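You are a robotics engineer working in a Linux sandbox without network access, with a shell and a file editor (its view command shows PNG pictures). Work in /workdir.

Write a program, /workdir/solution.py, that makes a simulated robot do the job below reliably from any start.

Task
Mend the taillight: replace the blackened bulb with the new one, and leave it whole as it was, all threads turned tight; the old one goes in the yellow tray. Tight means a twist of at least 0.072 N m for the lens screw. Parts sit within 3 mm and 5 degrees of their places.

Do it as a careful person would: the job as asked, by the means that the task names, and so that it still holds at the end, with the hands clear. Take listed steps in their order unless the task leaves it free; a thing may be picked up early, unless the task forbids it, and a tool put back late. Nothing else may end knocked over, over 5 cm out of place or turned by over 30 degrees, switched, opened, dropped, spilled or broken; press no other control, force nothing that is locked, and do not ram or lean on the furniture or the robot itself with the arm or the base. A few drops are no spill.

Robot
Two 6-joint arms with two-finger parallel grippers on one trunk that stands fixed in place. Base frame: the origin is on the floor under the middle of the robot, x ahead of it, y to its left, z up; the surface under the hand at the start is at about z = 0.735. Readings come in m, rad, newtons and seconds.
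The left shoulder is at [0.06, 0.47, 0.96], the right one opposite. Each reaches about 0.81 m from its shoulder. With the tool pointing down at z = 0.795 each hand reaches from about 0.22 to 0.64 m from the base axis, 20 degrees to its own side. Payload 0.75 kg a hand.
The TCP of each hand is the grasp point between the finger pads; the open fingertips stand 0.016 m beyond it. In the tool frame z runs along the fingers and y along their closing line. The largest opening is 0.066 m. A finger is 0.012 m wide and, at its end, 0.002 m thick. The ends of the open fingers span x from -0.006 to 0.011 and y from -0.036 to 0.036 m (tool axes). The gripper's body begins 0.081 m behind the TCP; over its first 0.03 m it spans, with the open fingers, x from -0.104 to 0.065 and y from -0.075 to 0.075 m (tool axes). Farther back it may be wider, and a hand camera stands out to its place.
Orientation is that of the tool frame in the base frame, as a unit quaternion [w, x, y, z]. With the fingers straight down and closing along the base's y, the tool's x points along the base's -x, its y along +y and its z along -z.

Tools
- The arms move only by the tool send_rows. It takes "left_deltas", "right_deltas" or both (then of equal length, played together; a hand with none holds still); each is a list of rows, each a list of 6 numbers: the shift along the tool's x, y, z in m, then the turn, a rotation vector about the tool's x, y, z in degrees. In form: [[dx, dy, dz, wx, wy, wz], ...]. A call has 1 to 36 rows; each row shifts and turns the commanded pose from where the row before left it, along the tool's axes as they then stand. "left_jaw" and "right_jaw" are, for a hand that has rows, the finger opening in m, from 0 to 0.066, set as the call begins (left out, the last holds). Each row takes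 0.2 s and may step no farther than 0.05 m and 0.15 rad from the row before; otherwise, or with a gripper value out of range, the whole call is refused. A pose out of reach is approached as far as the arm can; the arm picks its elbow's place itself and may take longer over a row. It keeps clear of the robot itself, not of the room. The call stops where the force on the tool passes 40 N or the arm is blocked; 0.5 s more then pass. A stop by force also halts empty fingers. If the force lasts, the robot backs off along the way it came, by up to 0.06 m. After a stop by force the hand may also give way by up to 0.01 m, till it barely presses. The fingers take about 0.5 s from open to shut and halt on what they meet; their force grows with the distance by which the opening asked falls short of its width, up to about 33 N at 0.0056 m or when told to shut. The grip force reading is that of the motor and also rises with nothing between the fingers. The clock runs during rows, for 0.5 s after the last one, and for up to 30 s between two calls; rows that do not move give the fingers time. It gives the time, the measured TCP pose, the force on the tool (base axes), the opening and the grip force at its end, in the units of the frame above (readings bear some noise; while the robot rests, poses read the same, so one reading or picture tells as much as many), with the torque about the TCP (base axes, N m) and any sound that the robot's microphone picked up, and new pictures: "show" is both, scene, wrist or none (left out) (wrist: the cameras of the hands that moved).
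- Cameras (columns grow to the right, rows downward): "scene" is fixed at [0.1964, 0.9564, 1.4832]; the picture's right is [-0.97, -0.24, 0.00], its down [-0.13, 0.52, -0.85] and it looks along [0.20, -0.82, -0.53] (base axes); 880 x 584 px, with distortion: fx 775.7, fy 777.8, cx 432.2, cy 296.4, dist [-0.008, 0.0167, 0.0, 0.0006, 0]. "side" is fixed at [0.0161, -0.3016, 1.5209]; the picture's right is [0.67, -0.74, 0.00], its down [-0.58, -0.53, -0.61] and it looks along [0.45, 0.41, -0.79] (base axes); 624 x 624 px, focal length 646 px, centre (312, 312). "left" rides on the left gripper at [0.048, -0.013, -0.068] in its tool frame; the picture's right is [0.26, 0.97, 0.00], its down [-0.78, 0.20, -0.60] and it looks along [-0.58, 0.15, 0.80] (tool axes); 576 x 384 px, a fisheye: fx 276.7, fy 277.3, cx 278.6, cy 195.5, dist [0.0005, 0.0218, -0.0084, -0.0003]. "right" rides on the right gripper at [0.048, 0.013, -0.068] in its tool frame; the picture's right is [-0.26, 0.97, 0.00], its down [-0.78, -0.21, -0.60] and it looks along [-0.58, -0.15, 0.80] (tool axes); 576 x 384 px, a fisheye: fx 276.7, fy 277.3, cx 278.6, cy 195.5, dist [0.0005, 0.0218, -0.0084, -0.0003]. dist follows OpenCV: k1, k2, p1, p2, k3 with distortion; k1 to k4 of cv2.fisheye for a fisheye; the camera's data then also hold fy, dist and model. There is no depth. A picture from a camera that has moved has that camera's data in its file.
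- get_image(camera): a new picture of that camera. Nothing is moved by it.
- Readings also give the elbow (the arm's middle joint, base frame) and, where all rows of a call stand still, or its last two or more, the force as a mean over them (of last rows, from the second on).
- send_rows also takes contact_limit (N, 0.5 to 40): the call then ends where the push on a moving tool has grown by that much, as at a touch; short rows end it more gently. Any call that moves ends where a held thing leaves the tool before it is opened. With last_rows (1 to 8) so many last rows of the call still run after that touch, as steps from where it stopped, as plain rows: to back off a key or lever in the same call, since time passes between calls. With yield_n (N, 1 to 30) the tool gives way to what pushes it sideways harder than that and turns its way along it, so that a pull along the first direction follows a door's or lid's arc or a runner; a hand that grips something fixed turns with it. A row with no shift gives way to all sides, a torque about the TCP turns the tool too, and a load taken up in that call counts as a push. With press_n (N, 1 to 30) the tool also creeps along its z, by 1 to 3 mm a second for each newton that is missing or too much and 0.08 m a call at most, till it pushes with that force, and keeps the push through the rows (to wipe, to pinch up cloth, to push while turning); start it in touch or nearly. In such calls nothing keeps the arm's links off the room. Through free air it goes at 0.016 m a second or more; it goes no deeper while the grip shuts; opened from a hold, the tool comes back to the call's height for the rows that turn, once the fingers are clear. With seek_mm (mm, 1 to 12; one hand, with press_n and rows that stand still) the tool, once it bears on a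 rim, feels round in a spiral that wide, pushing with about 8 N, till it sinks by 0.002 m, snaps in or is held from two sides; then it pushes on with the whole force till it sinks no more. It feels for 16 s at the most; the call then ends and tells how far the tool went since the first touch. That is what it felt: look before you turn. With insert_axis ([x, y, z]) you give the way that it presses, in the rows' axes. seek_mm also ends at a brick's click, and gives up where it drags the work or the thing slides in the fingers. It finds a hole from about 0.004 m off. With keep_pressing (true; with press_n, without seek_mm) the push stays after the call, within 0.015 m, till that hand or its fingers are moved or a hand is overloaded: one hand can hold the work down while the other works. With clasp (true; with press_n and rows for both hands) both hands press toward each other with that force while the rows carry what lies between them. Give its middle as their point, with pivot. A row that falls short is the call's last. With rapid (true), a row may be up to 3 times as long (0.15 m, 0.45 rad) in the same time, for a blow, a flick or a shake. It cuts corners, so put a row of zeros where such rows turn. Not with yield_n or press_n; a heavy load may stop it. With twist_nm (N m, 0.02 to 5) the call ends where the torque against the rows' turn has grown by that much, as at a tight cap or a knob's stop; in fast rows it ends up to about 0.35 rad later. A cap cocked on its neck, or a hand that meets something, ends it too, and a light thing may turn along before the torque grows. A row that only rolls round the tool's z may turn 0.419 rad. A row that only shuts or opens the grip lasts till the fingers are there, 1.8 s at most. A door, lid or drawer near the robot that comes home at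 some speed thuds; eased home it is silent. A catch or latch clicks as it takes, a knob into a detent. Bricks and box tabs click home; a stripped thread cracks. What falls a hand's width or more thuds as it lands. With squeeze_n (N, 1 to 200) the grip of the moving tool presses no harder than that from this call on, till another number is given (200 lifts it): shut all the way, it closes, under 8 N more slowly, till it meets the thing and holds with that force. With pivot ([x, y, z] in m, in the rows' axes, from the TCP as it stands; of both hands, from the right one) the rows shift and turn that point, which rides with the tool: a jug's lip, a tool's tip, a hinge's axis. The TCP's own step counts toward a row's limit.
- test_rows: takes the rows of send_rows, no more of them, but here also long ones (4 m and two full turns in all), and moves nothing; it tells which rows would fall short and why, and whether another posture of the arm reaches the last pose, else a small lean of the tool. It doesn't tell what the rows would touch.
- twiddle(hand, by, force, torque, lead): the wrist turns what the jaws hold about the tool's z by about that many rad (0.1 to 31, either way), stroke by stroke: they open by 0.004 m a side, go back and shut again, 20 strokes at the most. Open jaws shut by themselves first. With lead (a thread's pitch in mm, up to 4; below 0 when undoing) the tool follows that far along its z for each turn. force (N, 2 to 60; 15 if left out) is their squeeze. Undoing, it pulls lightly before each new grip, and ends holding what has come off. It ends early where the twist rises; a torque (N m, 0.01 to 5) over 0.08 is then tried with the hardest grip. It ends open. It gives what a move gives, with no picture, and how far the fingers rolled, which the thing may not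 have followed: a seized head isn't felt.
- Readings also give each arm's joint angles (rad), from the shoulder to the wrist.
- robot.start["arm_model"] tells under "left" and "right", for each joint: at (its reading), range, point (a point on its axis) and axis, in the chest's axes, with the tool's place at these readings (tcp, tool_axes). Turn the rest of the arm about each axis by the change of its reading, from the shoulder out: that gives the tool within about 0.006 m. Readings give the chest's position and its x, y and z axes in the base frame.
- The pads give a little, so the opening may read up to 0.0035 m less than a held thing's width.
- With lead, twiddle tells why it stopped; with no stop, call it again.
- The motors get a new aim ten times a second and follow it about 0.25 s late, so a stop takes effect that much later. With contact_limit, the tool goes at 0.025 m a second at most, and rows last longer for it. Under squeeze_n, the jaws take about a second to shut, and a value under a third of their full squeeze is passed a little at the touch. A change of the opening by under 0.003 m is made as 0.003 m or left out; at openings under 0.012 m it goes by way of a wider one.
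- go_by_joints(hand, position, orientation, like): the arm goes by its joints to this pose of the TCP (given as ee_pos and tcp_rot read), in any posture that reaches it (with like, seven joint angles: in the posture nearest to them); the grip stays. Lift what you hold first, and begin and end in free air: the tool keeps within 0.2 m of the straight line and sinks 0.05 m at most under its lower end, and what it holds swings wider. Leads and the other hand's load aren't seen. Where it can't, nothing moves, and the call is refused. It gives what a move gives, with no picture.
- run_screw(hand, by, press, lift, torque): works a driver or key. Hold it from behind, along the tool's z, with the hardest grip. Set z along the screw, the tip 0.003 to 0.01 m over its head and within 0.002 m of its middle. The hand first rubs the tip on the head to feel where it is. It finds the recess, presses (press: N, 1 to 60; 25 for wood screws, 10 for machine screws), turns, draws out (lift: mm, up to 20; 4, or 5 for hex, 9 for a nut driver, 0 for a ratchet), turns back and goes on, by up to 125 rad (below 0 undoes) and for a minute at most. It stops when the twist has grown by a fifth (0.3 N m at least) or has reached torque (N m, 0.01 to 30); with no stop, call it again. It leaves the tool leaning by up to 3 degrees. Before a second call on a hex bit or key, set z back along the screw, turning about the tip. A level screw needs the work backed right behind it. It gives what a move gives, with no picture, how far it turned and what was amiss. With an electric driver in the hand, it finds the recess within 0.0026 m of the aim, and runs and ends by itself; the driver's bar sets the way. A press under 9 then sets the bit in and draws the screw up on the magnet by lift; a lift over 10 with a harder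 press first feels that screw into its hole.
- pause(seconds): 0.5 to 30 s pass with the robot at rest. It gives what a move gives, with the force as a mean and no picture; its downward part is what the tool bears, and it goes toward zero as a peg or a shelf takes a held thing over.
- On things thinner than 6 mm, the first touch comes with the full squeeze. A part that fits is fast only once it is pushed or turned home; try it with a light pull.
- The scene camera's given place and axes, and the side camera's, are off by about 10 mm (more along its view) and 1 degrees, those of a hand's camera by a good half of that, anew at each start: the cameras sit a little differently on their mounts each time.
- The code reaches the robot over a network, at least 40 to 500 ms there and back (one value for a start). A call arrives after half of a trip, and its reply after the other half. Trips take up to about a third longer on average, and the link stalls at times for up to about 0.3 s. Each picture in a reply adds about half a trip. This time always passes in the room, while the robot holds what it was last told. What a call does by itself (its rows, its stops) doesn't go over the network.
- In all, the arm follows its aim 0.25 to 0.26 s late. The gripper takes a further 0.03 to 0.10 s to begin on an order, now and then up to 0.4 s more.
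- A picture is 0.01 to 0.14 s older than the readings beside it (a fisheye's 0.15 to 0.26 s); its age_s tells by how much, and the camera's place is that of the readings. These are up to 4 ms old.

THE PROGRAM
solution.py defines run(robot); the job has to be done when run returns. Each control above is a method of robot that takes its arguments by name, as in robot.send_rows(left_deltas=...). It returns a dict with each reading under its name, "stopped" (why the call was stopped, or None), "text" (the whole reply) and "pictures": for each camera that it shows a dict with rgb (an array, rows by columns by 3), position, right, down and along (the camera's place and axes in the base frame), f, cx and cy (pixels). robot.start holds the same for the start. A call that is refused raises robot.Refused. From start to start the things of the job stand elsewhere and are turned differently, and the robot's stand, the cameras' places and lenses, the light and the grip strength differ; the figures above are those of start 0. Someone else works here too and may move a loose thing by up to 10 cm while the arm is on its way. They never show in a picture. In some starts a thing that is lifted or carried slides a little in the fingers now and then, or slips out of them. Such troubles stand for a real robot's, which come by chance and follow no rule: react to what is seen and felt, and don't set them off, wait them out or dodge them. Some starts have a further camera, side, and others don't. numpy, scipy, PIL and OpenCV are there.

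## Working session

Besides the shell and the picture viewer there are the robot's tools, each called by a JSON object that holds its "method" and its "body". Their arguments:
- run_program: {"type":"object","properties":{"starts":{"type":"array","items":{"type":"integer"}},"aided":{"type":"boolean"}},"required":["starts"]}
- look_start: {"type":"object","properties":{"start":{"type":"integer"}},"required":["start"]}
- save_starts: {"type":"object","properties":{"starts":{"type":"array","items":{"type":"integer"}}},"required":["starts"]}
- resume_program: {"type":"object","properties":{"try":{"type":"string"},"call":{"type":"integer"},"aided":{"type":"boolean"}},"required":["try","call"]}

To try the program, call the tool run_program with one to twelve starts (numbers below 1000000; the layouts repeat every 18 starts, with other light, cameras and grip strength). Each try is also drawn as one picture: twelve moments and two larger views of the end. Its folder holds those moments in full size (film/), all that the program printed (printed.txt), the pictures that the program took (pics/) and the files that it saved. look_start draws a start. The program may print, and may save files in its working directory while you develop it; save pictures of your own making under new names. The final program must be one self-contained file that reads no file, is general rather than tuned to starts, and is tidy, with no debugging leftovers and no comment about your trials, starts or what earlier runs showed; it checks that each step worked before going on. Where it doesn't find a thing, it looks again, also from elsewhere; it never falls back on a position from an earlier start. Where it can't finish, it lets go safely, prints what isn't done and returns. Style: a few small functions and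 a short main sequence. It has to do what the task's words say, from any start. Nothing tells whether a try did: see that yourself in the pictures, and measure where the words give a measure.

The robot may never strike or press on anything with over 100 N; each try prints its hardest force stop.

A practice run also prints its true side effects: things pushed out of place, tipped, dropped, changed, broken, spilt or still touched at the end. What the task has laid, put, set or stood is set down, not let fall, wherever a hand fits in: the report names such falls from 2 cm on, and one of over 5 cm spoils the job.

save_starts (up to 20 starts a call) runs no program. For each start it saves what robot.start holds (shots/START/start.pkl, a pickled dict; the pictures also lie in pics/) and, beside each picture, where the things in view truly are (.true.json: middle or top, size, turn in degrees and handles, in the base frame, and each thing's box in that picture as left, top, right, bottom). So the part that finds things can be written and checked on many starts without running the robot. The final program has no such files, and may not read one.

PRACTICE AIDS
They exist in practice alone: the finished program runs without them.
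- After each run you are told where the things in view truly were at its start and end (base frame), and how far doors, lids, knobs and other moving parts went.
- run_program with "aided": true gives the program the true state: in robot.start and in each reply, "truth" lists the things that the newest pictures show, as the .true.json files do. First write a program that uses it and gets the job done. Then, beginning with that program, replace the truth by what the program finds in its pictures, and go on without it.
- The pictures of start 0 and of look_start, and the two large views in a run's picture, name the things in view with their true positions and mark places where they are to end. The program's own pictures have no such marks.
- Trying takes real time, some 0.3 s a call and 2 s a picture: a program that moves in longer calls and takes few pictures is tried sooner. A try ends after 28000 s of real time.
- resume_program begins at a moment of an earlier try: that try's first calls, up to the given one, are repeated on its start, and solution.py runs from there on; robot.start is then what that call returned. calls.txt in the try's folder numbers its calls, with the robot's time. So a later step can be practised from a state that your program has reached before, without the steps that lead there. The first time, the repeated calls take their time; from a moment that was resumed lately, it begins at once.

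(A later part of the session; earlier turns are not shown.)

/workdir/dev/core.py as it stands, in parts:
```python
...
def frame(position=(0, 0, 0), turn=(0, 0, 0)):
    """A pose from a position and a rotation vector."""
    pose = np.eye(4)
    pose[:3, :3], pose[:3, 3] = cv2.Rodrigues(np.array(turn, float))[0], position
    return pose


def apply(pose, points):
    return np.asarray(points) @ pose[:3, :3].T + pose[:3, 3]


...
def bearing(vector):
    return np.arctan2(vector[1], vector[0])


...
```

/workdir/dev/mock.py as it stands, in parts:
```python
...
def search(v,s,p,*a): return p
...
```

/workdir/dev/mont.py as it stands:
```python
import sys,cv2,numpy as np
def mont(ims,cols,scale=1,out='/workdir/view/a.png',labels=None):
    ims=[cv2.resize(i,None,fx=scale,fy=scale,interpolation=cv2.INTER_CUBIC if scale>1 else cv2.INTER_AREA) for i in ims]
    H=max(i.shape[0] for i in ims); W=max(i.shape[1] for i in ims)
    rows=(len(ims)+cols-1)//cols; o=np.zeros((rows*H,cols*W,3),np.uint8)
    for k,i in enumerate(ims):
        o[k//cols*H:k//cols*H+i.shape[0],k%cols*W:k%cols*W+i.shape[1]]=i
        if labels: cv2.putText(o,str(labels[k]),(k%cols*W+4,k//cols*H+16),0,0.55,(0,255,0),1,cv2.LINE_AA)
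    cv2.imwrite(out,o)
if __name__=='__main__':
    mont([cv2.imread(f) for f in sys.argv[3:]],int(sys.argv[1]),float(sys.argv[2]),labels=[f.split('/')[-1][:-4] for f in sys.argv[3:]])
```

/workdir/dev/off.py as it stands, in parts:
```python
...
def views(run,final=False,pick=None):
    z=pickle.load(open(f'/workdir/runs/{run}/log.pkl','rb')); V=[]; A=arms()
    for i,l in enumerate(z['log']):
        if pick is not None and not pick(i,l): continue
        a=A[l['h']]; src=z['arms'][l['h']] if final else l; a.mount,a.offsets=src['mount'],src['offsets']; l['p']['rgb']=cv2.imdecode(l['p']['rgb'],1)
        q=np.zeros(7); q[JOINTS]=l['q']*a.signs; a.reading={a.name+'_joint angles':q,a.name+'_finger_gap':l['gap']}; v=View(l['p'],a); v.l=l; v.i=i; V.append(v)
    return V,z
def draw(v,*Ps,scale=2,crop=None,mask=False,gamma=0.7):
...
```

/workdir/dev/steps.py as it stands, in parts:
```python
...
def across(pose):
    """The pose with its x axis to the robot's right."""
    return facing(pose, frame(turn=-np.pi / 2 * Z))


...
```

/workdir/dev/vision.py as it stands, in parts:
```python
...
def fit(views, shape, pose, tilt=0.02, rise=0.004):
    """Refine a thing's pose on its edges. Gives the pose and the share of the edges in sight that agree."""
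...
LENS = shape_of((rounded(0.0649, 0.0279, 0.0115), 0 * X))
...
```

{"method": "run_program", "body": {"starts": [130,122,125,127], "aided": true}}

```text
start 130: the program crashed; ended at 484 s after 347 calls; force stops 0; side effects: none; picture: runs/065_start130/film.png
truly, at the start (base frame, m): taillight body middle [0.385, -0.029, 0.767], turned -68.0 degrees; red tail lens middle [0.391, -0.026, 0.773], turned -68.0 degrees; new bulb middle [0.359, -0.168, 0.754], turned -135.0 degrees; lens screw middle [0.373, 0.016, 0.787], turned -68.0 degrees; lens screw middle [0.409, -0.069, 0.787], turned -68.0 degrees; yellow tray top [0.414, 0.129, 0.749], turned -90.0 degrees; orange cross screwdriver middle [0.263, -0.21, 0.76], turned -90.0 degrees; taillight parts board middle [0.354, -0.07, 0.746], turned -90.0 degrees; yellow tray middle [0.414, 0.129, 0.76], turned -90.0 degrees
truly, at the end (base frame, m): taillight body middle [0.339, 0.091, 0.767], turned -1.0 degrees; red tail lens middle [0.339, 0.097, 0.773], turned -1.0 degrees; new bulb middle [0.359, -0.168, 0.754], turned -135.0 degrees; lens screw middle [0.293, 0.099, 0.787], turned -13.0 degrees; lens screw middle [0.385, 0.096, 0.787], turned -1.0 degrees; yellow tray top [0.464, 0.115, 0.749], turned -96.0 degrees; orange cross screwdriver middle [0.262, -0.208, 0.76], turned -94.0 degrees; yellow patch lead middle [0.514, -0.515, 0.737]; taillight parts board middle [0.353, -0.07, 0.746], turned -90.0 degrees; yellow tray middle [0.464, 0.115, 0.76], turned -96.0 degrees; orange work shirt middle [0.589, 0.495, 0.781], its own corners (two of the hem, then the upper outer ends) [[0.549, 0.535, 0.737], [0.483, 0.461, 0.737], [0.605, 0.435, 0.736], [0.513, 0.602,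 0.736]], the middle of its top edge [0.59, 0.497, 0.737], 12% lying open
offered [('iver', 332, -33, 946, 35, -89)]
handed [('iver', 331, -33, 947, 35, -90)] 0.0316
point [  3.9824   3.4782 165.1501] shift [1.6235 0.5245]
 down [-0.4  1.4  0.6] down [-0.2 -0.2  0.6] pressed [-0.4  1.8 -1.3] [ 1.6 -0.7 14. ] ([(91, 787, 0), (-1, 787, 0)], [295, 45], -91.0, 90)
1:0,-3,-2.8 -4:120,13,-2.4 -10:210,25,-3.0 -16:270,28,-2.4 -16:210,23,-3.0 -16:220,28,-2.9 -15:210,30,-2.8 -16:260,27,-2.5 -16:160,18,-2.4 -16:190,20,-2.7 -16:240,22,-3.0 -16:190,20,-3.0 0:210,17,-3.0 0:190,15,-3.0 0:220,16,-3.0 0:230,18,-2.1 0:190,18,-2.7 0:130,14,-2.8 0:200,20,-3.1 0:160,16,-3.1 0:130,16,-2.6 0:190,22,-2.6 1:170,21,-3.2 0:220,20,-3.1 0:200,25,-3.1 0:220,24,-2.2 0:180,22,-2.3 0:240,20,-2.3 0:220,25,-2.6 0:210,21,-2.6 0:200,19,-3.2 0:150,19,-2.8 | None [-2.8 -0.1 -2.8] ([(91, 787, 0), (88, 787, -16)], [343, 90], 2.0, 92)
 down [-1.   0.7 -1.1] down [-0.2  0.7 -0.5] pressed [-0.5  1.5 -0.5] [-2.1  2.4 14.1] ([(91, 787, 0), (90, 787, -17)], [343, 90], 1.0, 92)
0:-60,-21,-1.1 0:-40,-7,-1.3 0:-60,-10,-1.4 0:-40,-11,-1.3 0:-60,-5,-1.5 0:-20,-11,-1.1 0:-40,-7,-1.1 0:-20,-8,-1.1 1:20,-5,-1.2 1:-10,-2,-1.4 | None [ 4.8  1.6 -1.4] ([(96, 787, 1), (95, 787, -84)], [341, 96], 0.0, 89)
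 down [-1.4  0.3 -1.5] down [-0.5  0.6 -0.3] pressed [-1.6  1.6 -1.8] [ 2.  -3.6 27.6] ([(97, 787, -84), (96, 787, 0)], [339, 97], 0.0, 90)
-99:10,5,-1.8 -113:40,3,-2.7 -128:50,2,-1.9 0:80,7,-2.7 0:30,4,-2.7 0:60,9,-2.6 174:20,6,-2.6 159:20,-1,-2.3 146:0,0,-2.3 130:10,-2,-2.9 116:20,4,-2.6 101:40,4,-2.5 86:60,1,-2.3 71:60,4,-2.7 57:50,9,-2.4 42:20,7,-2.4 27:20,2,-3.0 12:120,5,-3.4 1:130,13,-3.4 -11:240,25,-3.1 | None [-6.7  0.1 -3.1] ([(98, 787, -11), (96, 787, 0)], [339, 97], -1.0, 90)
laid [('iver', 262, -208, 760, 0, -94)]
Traceback (most recent call last):
  File "solution.py", line 1716, in run
    _run2(robot); raise RuntimeError('experiment only, not the job')
                  ^^^^^^^^^^^^^^^^^^^^^^^^^^^^^^^^^^^^^^^^^^^^^^^^^^
RuntimeError: experiment only, not the job

start 122: the program crashed; ended at 600 s after 351 calls; force stops 0; side effects: none; picture: runs/065_start122/film.png
truly, at the start (base frame, m): taillight body middle [0.322, 0.07, 0.767], turned -133.0 degrees; red tail lens middle [0.327, 0.066, 0.773], turned -133.0 degrees; new bulb middle [0.445, -0.13, 0.754], turned 13.0 degrees; lens screw middle [0.359, 0.099, 0.787], turned -133.0 degrees; lens screw middle [0.295, 0.032, 0.787], turned -133.0 degrees; yellow tray top [0.442, 0.22, 0.749], turned -89.0 degrees; orange cross screwdriver middle [0.298, -0.122, 0.76], turned -89.0 degrees; taillight parts board middle [0.385, 0.019, 0.746], turned -89.0 degrees; yellow tray middle [0.442, 0.22, 0.76], turned -89.0 degrees; taillight leaflet middle [0.699, -0.006, 0.868], turned -74.0 degrees
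truly, at the end (base frame, m): taillight body middle [0.375, 0.121, 0.767], turned 9.0 degrees; red tail lens middle [0.374, 0.127, 0.773], turned 9.0 degrees; new bulb middle [0.445, -0.13, 0.755], turned 14.0 degrees; lens screw middle [0.328, 0.12, 0.787], turned -12.0 degrees; lens screw middle [0.419, 0.134, 0.787], turned 9.0 degrees; yellow tray top [0.469, 0.22, 0.749], turned -74.0 degrees; orange cross screwdriver middle [0.296, -0.123, 0.76], turned -92.0 degrees; yellow tray middle [0.469, 0.22, 0.76], turned -74.0 degrees; yellow patch lead middle [0.514, -0.465, 0.737]
offered [('iver', 328, -29, 944, 36, -90)]
handed [('iver', 327, -29, 943, 36, -90)] 0.0312
point [  2.4484   0.4399 169.1441] shift [0.3126 0.7372]
 down [ 0.2  0.1 -0.2] pressed [ 0.1  0.3 -1.1] [ 2.  -2.5 18.4] ([(119, 787, 0), (29, 787, 0)], [335, 74], -78.0, 90)
-5:140,15,-1.7 -13:210,27,-1.6 -16:240,20,-1.4 -18:210,21,-1.4 -18:250,22,-1.8 -18:230,27,-2.1 -18:250,30,-1.2 -18:220,26,-1.5 -18:200,20,-2.4 -18:280,25,-1.2 -18:240,27,-1.7 -19:290,21,-2.3 -19:220,24,-1.7 0:210,21,-2.0 0:220,16,-2.0 0:190,23,-2.0 0:220,18,-2.0 0:270,19,-2.0 0:210,18,-2.0 0:200,19,-2.0 0:230,19,-2.0 0:210,19,-1.7 0:210,18,-1.7 0:170,17,-2.3 0:240,20,-2.3 0:210,19,-1.7 0:200,22,-1.7 0:180,21,-2.4 0:250,20,-2.4 0:240,20,-2.4 0:180,10,-1.8 0:250,22,-2.2 | None [-0.1 -1.4 -2.2] ([(128, 787, 0), (117, 787, -19)], [375, 122], 7.0, 92)
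 down [ 0.4 -0.6 -0.7] pressed [ 0.4 -0.6 -1. ] [ 2.4 -3.4 16.4] ([(127, 787, 0), (116, 787, -20)], [375, 122], 7.0, 92)
0:-130,-20,-1.6 1:-40,-10,-1.8 0:-40,-15,-1.9 0:-40,-10,-1.7 0:-20,-16,-1.1 0:-10,-10,-1.7 0:-40,-10,-1.1 0:-50,-11,-1.7 0:10,-7,-1.8 0:-40,-9,-1.6 | None [ 2.3  0.3 -1.6] ([(135, 787, 0), (119, 787, -93)], [375, 127], 10.0, 90)
 down [ 0.7 -1.4  1.2] down [-0.   0.4 -0.7] pressed [-0.7  1.9 -1.9] [ 2.1 -3.7 25.6] ([(135, 787, 0), (119, 787, -93)], [374, 127], 10.0, 90)
0:40,0,-1.6 0:30,2,-1.6 0:0,1,-1.8 0:20,0,-2.4 0:20,0,-1.6 0:-10,3,-1.6 0:0,0,-2.5 0:30,-2,-2.4 0:20,-6,-2.4 0:40,-3,-1.8 0:40,5,-2.1 0:30,1,-2.1 0:30,0,-2.6 0:50,0,-2.9 0:30,3,-2.5 0:20,1,-3.1 0:-10,-1,-2.8 0:100,10,-2.8 0:210,18,-2.2 1:270,27,-3.4 | None [ 1.   3.  -3.4] ([(134, 787, 0), (120, 787, -21)], [373, 127], 9.0, 90)
laid [('iver', 296, -123, 760, 0, -92)]
Traceback (most recent call last):
  File "solution.py", line 1716, in run
    _run2(robot); raise RuntimeError('experiment only, not the job')
                  ^^^^^^^^^^^^^^^^^^^^^^^^^^^^^^^^^^^^^^^^^^^^^^^^^^
RuntimeError: experiment only, not the job

start 125: the program crashed; ended at 484 s after 342 calls; force stops 0; side effects: none; picture: runs/065_start125/film.png
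truly, at the start (base frame, m): taillight body middle [0.482, -0.084, 0.767], turned -84.0 degrees; red tail lens middle [0.489, -0.083, 0.773], turned -84.0 degrees; new bulb middle [0.467, -0.23, 0.754], turned 58.0 degrees; lens screw middle [0.484, -0.037, 0.787], turned -84.0 degrees; lens screw middle [0.494, -0.129, 0.787], turned -84.0 degrees; yellow tray top [0.49, 0.074, 0.749], turned -90.0 degrees; orange cross screwdriver middle [0.338, -0.265, 0.76], turned -90.0 degrees; taillight parts board middle [0.429, -0.125, 0.746], turned -90.0 degrees; yellow tray middle [0.49, 0.074, 0.76], turned -90.0 degrees
truly, at the end (base frame, m): taillight body middle [0.376, 0.13, 0.767], turned 7.0 degrees; red tail lens middle [0.376, 0.137, 0.773], turned 7.0 degrees; new bulb middle [0.467, -0.23, 0.755], turned 59.0 degrees; lens screw middle [0.33, 0.131, 0.787], turned -17.0 degrees; lens screw middle [0.421, 0.142, 0.787], turned 7.0 degrees; yellow tray top [0.494, 0.071, 0.749], turned -91.0 degrees; orange cross screwdriver middle [0.336, -0.259, 0.76], turned -97.0 degrees; taillight parts board middle [0.429, -0.125, 0.746], turned -90.0 degrees
offered [('iver', 327, -24, 947, 39, -83)]
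handed [('iver', 330, -25, 948, 39, -84)] 0.0311
point [  4.9988   7.6284 160.0786] shift [ 5.5069 -1.4932]
 down [ 0.2 -0.2 -0.2] pressed [-0.2  1.4 -1.7] [ 2.7 -1.8 14. ] ([(121, 787, 2), (29, 787, 0)], [343, 75], -90.0, 91)
1:80,9,-1.1 -7:160,19,-1.7 -16:240,26,-1.6 -16:190,20,-1.8 -16:280,24,-1.5 -16:200,26,-2.3 -17:170,27,-1.6 -18:210,22,-1.6 -18:230,28,-2.0 -19:200,23,-1.4 -18:220,20,-1.4 -18:200,19,-1.4 0:210,21,-2.0 0:230,21,-2.0 0:200,18,-2.1 0:180,19,-1.1 0:230,21,-1.8 0:180,21,-1.9 0:250,21,-1.7 0:190,22,-1.5 0:210,19,-1.4 0:220,18,-1.3 0:170,15,-1.5 0:160,13,-1.8 0:180,20,-1.7 0:210,15,-1.7 0:190,14,-1.8 0:240,24,-1.5 0:220,21,-2.2 0:260,20,-2.2 0:180,19,-2.2 0:190,22,-2.2 | None [-3.4  0.4 -2.2] ([(131, 787, 0), (126, 787, -19)], [379, 128], 3.0, 90)
 down [ 0.1  0.5 -0.3] pressed [-0.2  1.  -1.2] [ 2.5 -2.7 15.5] ([(131, 787, 0), (128, 787, -18)], [378, 130], 1.0, 90)
0:-140,-26,-1.5 0:-30,-10,-1.5 0:-30,-15,-1.6 0:-60,-8,-1.4 0:-130,-14,-1.0 0:-80,-13,-1.6 0:-100,-14,-1.8 0:-70,-12,-2.7 1:-20,-4,-2.8 1:-60,-6,-2.1 | None [ 2.5  3.2 -2.1] ([(143, 787, 1), (129, 787, -94)], [376, 136], 8.0, 89)
 down [ 1.5 -2.6  1.6] down [-0.1 -0.7 -1.2] pressed [-1.   0.1 -1.8] [ 4.4 -4.  26.5] ([(143, 787, 0), (130, 787, -94)], [375, 136], 8.0, 89)
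0:50,8,-1.7 0:-10,1,-1.7 0:-30,0,-1.9 0:40,5,-2.1 0:0,-2,-1.5 0:-20,-4,-2.4 0:10,2,-1.9 0:30,4,-1.9 0:20,5,-2.4 0:0,-2,-3.0 0:-10,7,-2.8 0:0,8,-2.9 0:-30,2,-3.3 0:40,6,-4.1 0:0,5,-4.1 0:-10,2,-3.9 0:40,6,-4.5 0:150,15,-4.1 0:240,25,-4.1 0:280,34,-4.0 | None [-9.4 -1.3 -4. ] ([(142, 787, 0), (131, 787, -23)], [376, 136], 7.0, 91)
laid [('iver', 336, -259, 760, 0, -97)]
Traceback (most recent call last):
  File "solution.py", line 1716, in run
    _run2(robot); raise RuntimeError('experiment only, not the job')
                  ^^^^^^^^^^^^^^^^^^^^^^^^^^^^^^^^^^^^^^^^^^^^^^^^^^
RuntimeError: experiment only, not the job

start 127: the program crashed; ended at 536 s after 342 calls; force stops 0; side effects: none; picture: runs/065_start127/film.png
truly, at the start (base frame, m): taillight body middle [0.406, 0.06, 0.767], turned -76.0 degrees; red tail lens middle [0.413, 0.061, 0.773], turned -76.0 degrees; new bulb middle [0.348, -0.147, 0.754], turned 75.0 degrees; lens screw middle [0.402, 0.106, 0.787], turned -76.0 degrees; lens screw middle [0.423, 0.017, 0.787], turned -76.0 degrees; yellow tray top [0.425, 0.221, 0.749], turned -90.0 degrees; orange cross screwdriver middle [0.272, -0.118, 0.76], turned -90.0 degrees; taillight parts board middle [0.364, 0.022, 0.746], turned -90.0 degrees; yellow tray middle [0.425, 0.221, 0.76], turned -90.0 degrees; orange work shirt middle [0.589, 0.495, 0.781], its own corners (two of the hem, then the upper outer ends) [[0.549, 0.535, 0.737], [0.483, 0.46, 0.737], [0.605, 0.435, 0.736], [0.513, 0.601, 0.736]], the middle of its top edge [0.59, 0.497, 0.737], 12% lying open; taillight leaflet middle [0.719, 0.061, 0.868], turned -101.0 degrees
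truly, at the end (base frame, m): taillight body middle [0.368, 0.118, 0.767], turned -1.0 degrees; red tail lens middle [0.368, 0.125, 0.773], turned -1.0 degrees; new bulb middle [0.348, -0.146, 0.755], turned 76.0 degrees; lens screw middle [0.322, 0.125, 0.787], turned -18.0 degrees; lens screw middle [0.414, 0.124, 0.787], turned -1.0 degrees; yellow tray top [0.466, 0.22, 0.749], turned -72.0 degrees; orange cross screwdriver middle [0.266, -0.111, 0.76], turned -94.0 degrees; yellow tray middle [0.466, 0.22, 0.76], turned -72.0 degrees; yellow patch lead middle [0.514, -0.515, 0.737]; orange work shirt middle [0.589, 0.495, 0.781], its own corners (two of the hem, then the upper outer ends) [[0.549, 0.535, 0.737], [0.483, 0.46, 0.737], [0.605, 0.435, 0.736], [0.513, 0.601, 0.736]], the middle of its top edge [0.59, 0.497, 0.737], 12% lying open
offered [('iver', 325, -31, 947, 38, -89)]
handed [('iver', 326, -31, 948, 39, -89)] 0.0307
point [  1.4341   6.2923 163.5235] shift [-0.2714  2.0569]
 down [ 0.7 -0.4  0.8] pressed [ 0.   0.5 -0.3] [ 3.3 -3.1 15.3] ([(122, 787, -2), (31, 787, 0)], [334, 77], -79.0, 92)
-8:200,25,-0.2 -13:270,29,0.2 -14:230,27,-0.8 -15:240,28,-1.1 -16:280,26,-0.5 -16:240,26,-0.5 -16:280,29,-0.4 -17:250,32,-0.4 -17:250,31,-0.4 -18:210,26,-0.7 -19:280,26,-0.7 -19:270,27,-0.4 0:260,27,-0.4 1:240,26,-0.8 0:220,26,-0.3 0:250,26,-0.3 0:220,24,-1.0 1:230,26,0.0 0:240,21,-0.3 0:250,22,-0.3 0:220,20,-1.0 0:230,22,0.1 0:240,21,-0.6 0:270,27,-0.6 0:250,29,-0.3 0:250,31,-0.2 0:270,28,-0.2 0:260,28,-0.2 0:230,22,-0.8 0:230,21,-0.8 0:240,25,-0.8 0:190,23,-1.0 | None [-3.2 -0.2 -1. ] ([(125, 787, 0), (122, 787, -19)], [370, 124], 2.0, 91)
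 down [ 0.6 -0.6  0.8] pressed [-0.   0.2 -0.4] [ 2.2 -2.3 14.9] ([(124, 787, 0), (123, 787, -19)], [369, 123], 0.0, 91)
0:-80,-18,-1.1 0:-40,-11,-1.2 0:50,-7,-0.7 92:20,-8,-0.2 121:-40,-8,-0.7 151:-40,-7,-0.6 0:-70,-9,-0.2 0:-20,-10,-0.8 0:20,-5,-0.2 0:0,-8,-0.5 | None [ 0.8 -1.8 -0.5] ([(125, 787, 0), (124, 787, -90)], [369, 124], 0.0, 91)
 down [-0.3 -0.9  0.1] pressed [-0.3  0.5 -0.5] [-0.4  0.6 25. ] ([(125, 787, 0), (124, 787, -89)], [369, 125], 0.0, 91)
0:50,6,0.1 0:0,0,-0.4 0:50,2,-0.4 0:60,0,-0.2 0:30,-1,-0.5 0:20,0,-0.5 173:60,2,-0.5 158:50,0,-0.8 143:100,0,-0.8 128:70,3,-0.1 113:80,-2,-0.4 99:80,0,-0.5 84:110,2,-0.4 69:50,4,-0.6 54:40,0,-0.9 39:50,3,-1.4 24:80,0,-0.9 10:50,8,-0.9 0:190,17,-0.9 0:290,28,-0.9 | None [-4.4  1.2 -0.9] ([(125, 787, -17), (124, 787, 1)], [369, 125], -1.0, 91)
laid [('iver', 266, -111, 760, 22, -94)]
Traceback (most recent call last):
  File "solution.py", line 1716, in run
    _run2(robot); raise RuntimeError('experiment only, not the job')
                  ^^^^^^^^^^^^^^^^^^^^^^^^^^^^^^^^^^^^^^^^^^^^^^^^^^
RuntimeError: experiment only, not the job
```

```bash
cd /workdir/dev
cat > w5.py <<'E'
from off import *
import time
ims=[]
for s in (130,122,125,127):
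    V,z=views(f'065_start{s}',pick=lambda i,l:'sight' in l['tag'])
    for k in range(0,6,2):
        vs=V[k:k+2]; g=across(vs[0].l['light'])@frame([0.004,0.004,0],0.12*Z); t=time.time()
        p,sh=fit(vs,LENS,search(vs[0],LENS,g,0.012,0.2),rise=0.004)
        tl=[x for x in vs[0].l['truth'] if 'red tail' in x['name']][0]
        print(s,k,round(sh,2),p[:3,3],np.degrees(bearing(p[:,0])).round(1),tl['centre'],tl['yaw'],round(time.time()-t,1))
    if s in(130,127): ims+=[draw(v,apply(p,LENS[0][:,0]),scale=1.4) for v in vs]
mont(ims,2)
E
python3 w5.py; grep -l -i crack ../runs/*/printed.txt | head
```

```text
130 0 0.82 [0.2936 0.047  0.7928] -90.4 [0.295, 0.045, 0.773] -91.0 0.4
130 2 0.58 [0.2945 0.0474 0.7938] -90.1 [0.295, 0.045, 0.773] -91.0 0.4
130 4 0.6 [0.2941 0.046  0.7937] -90.0 [0.295, 0.045, 0.773] -91.0 0.4
122 0 0.85 [0.3373 0.0719 0.7938] -78.1 [0.335, 0.074, 0.773] -78.0 0.4
122 2 0.82 [0.3368 0.0726 0.7929] -78.0 [0.335, 0.074, 0.773] -78.0 0.4
122 4 0.8 [0.337  0.0718 0.7932] -78.0 [0.335, 0.074, 0.773] -78.0 0.4
125 0 0.92 [0.3455 0.0705 0.7941] -90.1 [0.343, 0.074, 0.773] -90.0 0.4
125 2 0.94 [0.345  0.0702 0.7928] -90.1 [0.343, 0.074, 0.773] -90.0 0.4
125 4 0.81 [0.3455 0.0703 0.794 ] -90.3 [0.343, 0.074, 0.773] -90.0 0.4
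127 0 0.87 [0.3389 0.0799 0.7947] -78.1 [0.335, 0.077, 0.773] -79.0 0.4
127 2 0.87 [0.3388 0.0805 0.7943] -78.1 [0.335, 0.077, 0.773] -79.0 0.4
127 4 0.78 [0.3383 0.0804 0.7933] -78.1 [0.335, 0.077, 0.773] -79.0 0.4
```

View /workdir/view/a.png

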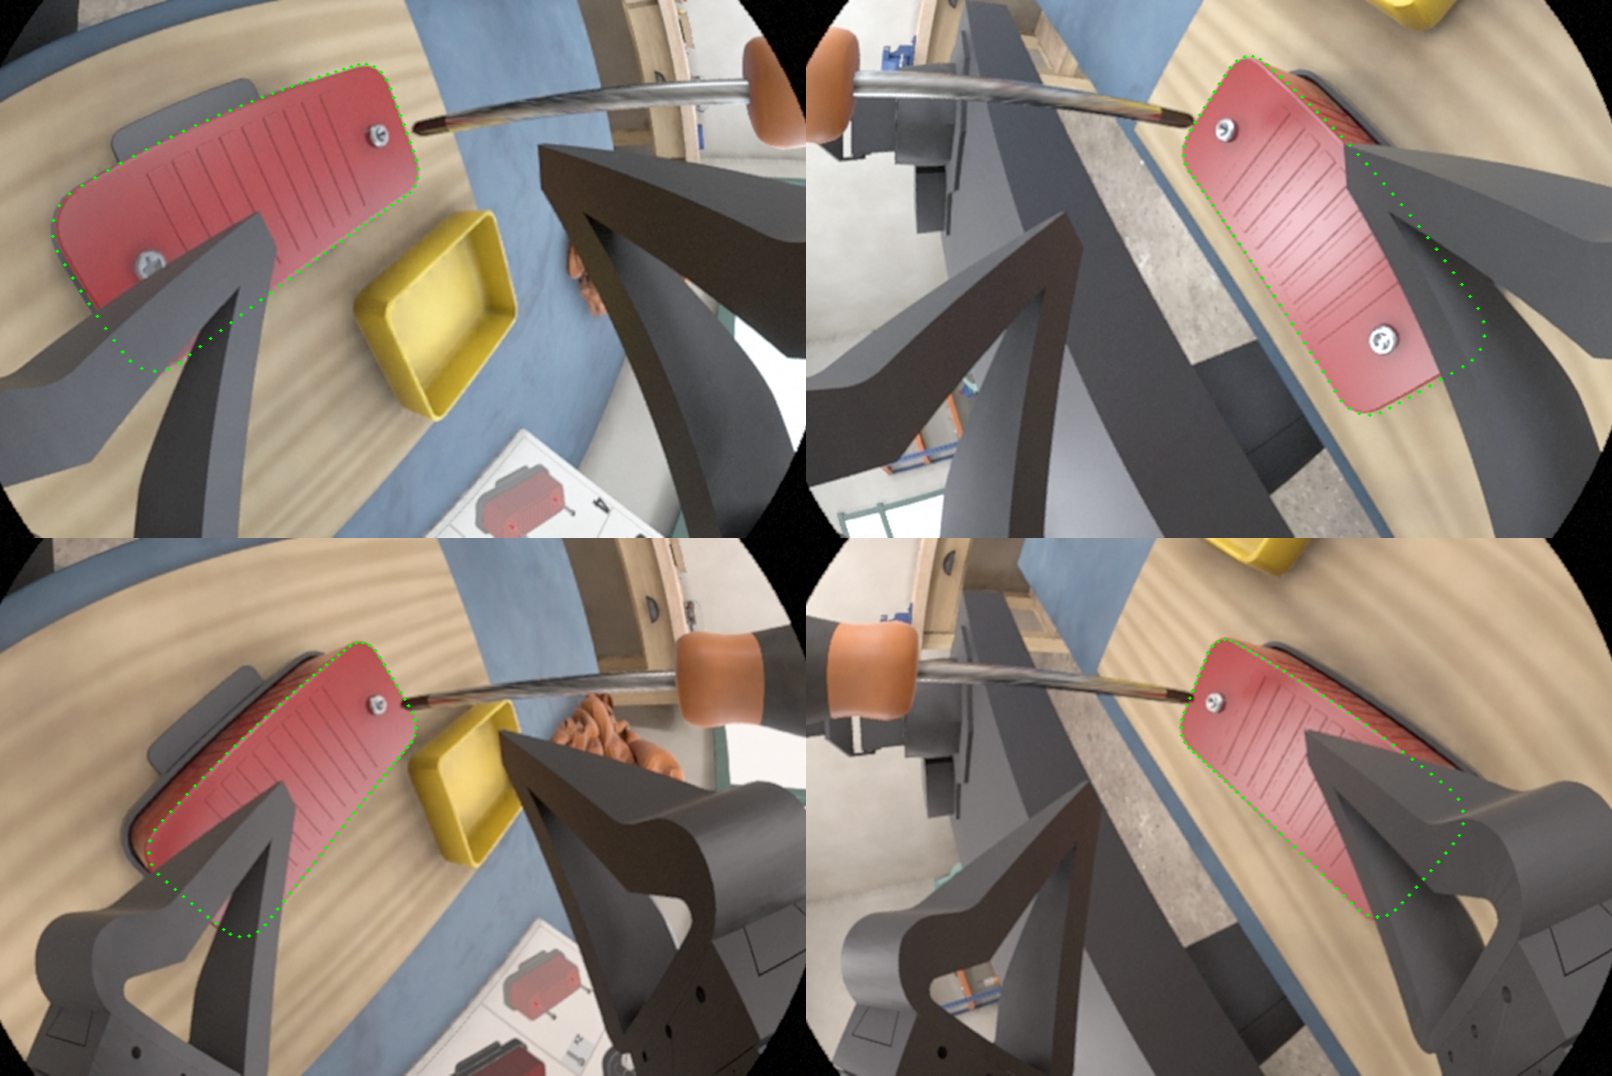

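```bash
cd /workdir; grep -n -E "^==|peck|seated|in hand|put_on|astray|^lens|^body" runs/062_start124/printed.txt | cut -c1-170 | awk '/put_on_lens/{f=1} f' | head -34; grep -h seated runs/062_start*/printed.txt runs/06[01]*/printed.txt | cut -c1-60 | tr '\n' ';'
```

```text
71:== put_on_lens 986.3
72:body left 0.6364 [0.3228 0.0183 0.7951] 92.1185 [1.1857 0.2344]
73:lens left 0.9408 [0.3209 0.2986 0.7756] -90.0283 [ 0.0721 -0.4628]
76:in hand 0.9474 [ 0.3218  0.3086 -0.0231] [-0.7486 -0.1507 -0.1408]
77:peck [-0.0046  0.3506  8.1412] [0.1156 0.8034] [0.5847 0.6137] [0.6135 0.6012]
78:seated [ 0.974  -2.9517  4.052 ]
79:seated [ 1.8586 -2.5278  2.8564]
80:seated [-1.7731 -0.3476  3.314 ]
81:seated [-1.17    2.7582  2.6734]
82:seated [ 0.5723 -1.624   2.6755]
83:seated [0.3792 0.4881 2.315 ]
84:lens left 0.9247 [0.3253 0.0191 0.7967] -85.8395 [0.6272 2.5985]
85:put_on_lens: the lens does not sit on the body
86:== put_on_lens 1105.3
87:== take_off_lens 1105.3
88:lens left 0.8684 [0.3251 0.0195 0.7979] -85.8834 [1.5218 2.6855]
91:== take_off_lens 1142.3
92:lens left 0.9408 [0.3255 0.0191 0.7977] -85.9343 [0.6797 3.0206]
95:== take_off_lens 1180.8
96:lens left 0.7667 [0.3246 0.0196 0.797 ] -86.0245 [0.2955 4.099 ]
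105:lens left 0.9673 [0.3227 0.3006 0.7758] -90.4838 [ 0.1495 -0.412 ]
106:body left 0.7958 [0.3262 0.0269 0.7937] 96.0391 [0.3642 0.1142]
107:lens left 0.9803 [0.3229 0.3004 0.7757] -90.6148 [ 0.0106 -0.1717]
110:in hand 0.9474 [-0.1079  0.2117  0.1411] [-0.1739 -0.0188 -0.2245]
111:peck [0.1834 0.4328 5.5343] [1.6753 2.7921] [0.2398 0.2806] [0.7006 0.5899]
112:peck [0.8039 0.8855 6.8228] [1.713  3.2759] [0.2397 0.2715] [0.7006 0.5899]
113:peck [-0.6417 -0.6725  9.2652] [1.3659 1.0554] [0.2395 0.2718] [0.7006 0.5899]
114:peck [-0.2081  0.091   8.2929] [1.5595 1.032 ] [0.2358 0.2737] [0.7006 0.5899]
115:peck [-1.4471 -1.4618  6.4211] [1.563  3.1812] [0.2418 0.2753] [0.7006 0.5899]
116:peck [2.091  0.5976 6.9085] [1.3807 1.8464] [0.2372 0.27  ] [0.7006 0.5899]
117:peck [-0.257   0.3983  6.7667] [1.8894 1.7888] [0.2378 0.2768] [0.7006 0.5899]
118:peck [-0.116   0.5091  7.3012] [1.503  1.0102] [0.2383 0.2709] [0.7006 0.5899]
119:peck [ 1.0847 -0.108   8.0973] [1.8399 2.3676] [0.2348 0.2748] [0.7006 0.5899]
120:peck [-1.2467 -0.0582  8.4774] [1.4779 1.3235] [0.2347 0.2695] [0.7006 0.5899]
seated [ 0.2229  0.3898 -0.4669];seated [ 0.974  -2.9517  4.052 ];seated [ 1.8586 -2.5278  2.8564];seated [-1.7731 -0.3476  3.314 ];seated [-1.17    2.7582  2.6734];seated [ 0.5723 -1.624   2.6755];seated [0.3792 0.4881 2.315 ];seated [-0.8154  0.7646 -0.3412];seated [-0.6761  1.6221 -1.132 ];seated [-0.6445  1.1528  0.0255];seated [-1.0906  2.1218 -0.3129];seated [-0.9161  0.1285 -1.2527];seated [-0.3037  0.4841 -0.2731];seated [ 0.7951 -0.0366  0.5441];seated [-1.232   2.1211 -0.4591];seated [ 0.1392  0.2824 -0.3584];seated [-0.1698  0.1963  0.9215];
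```

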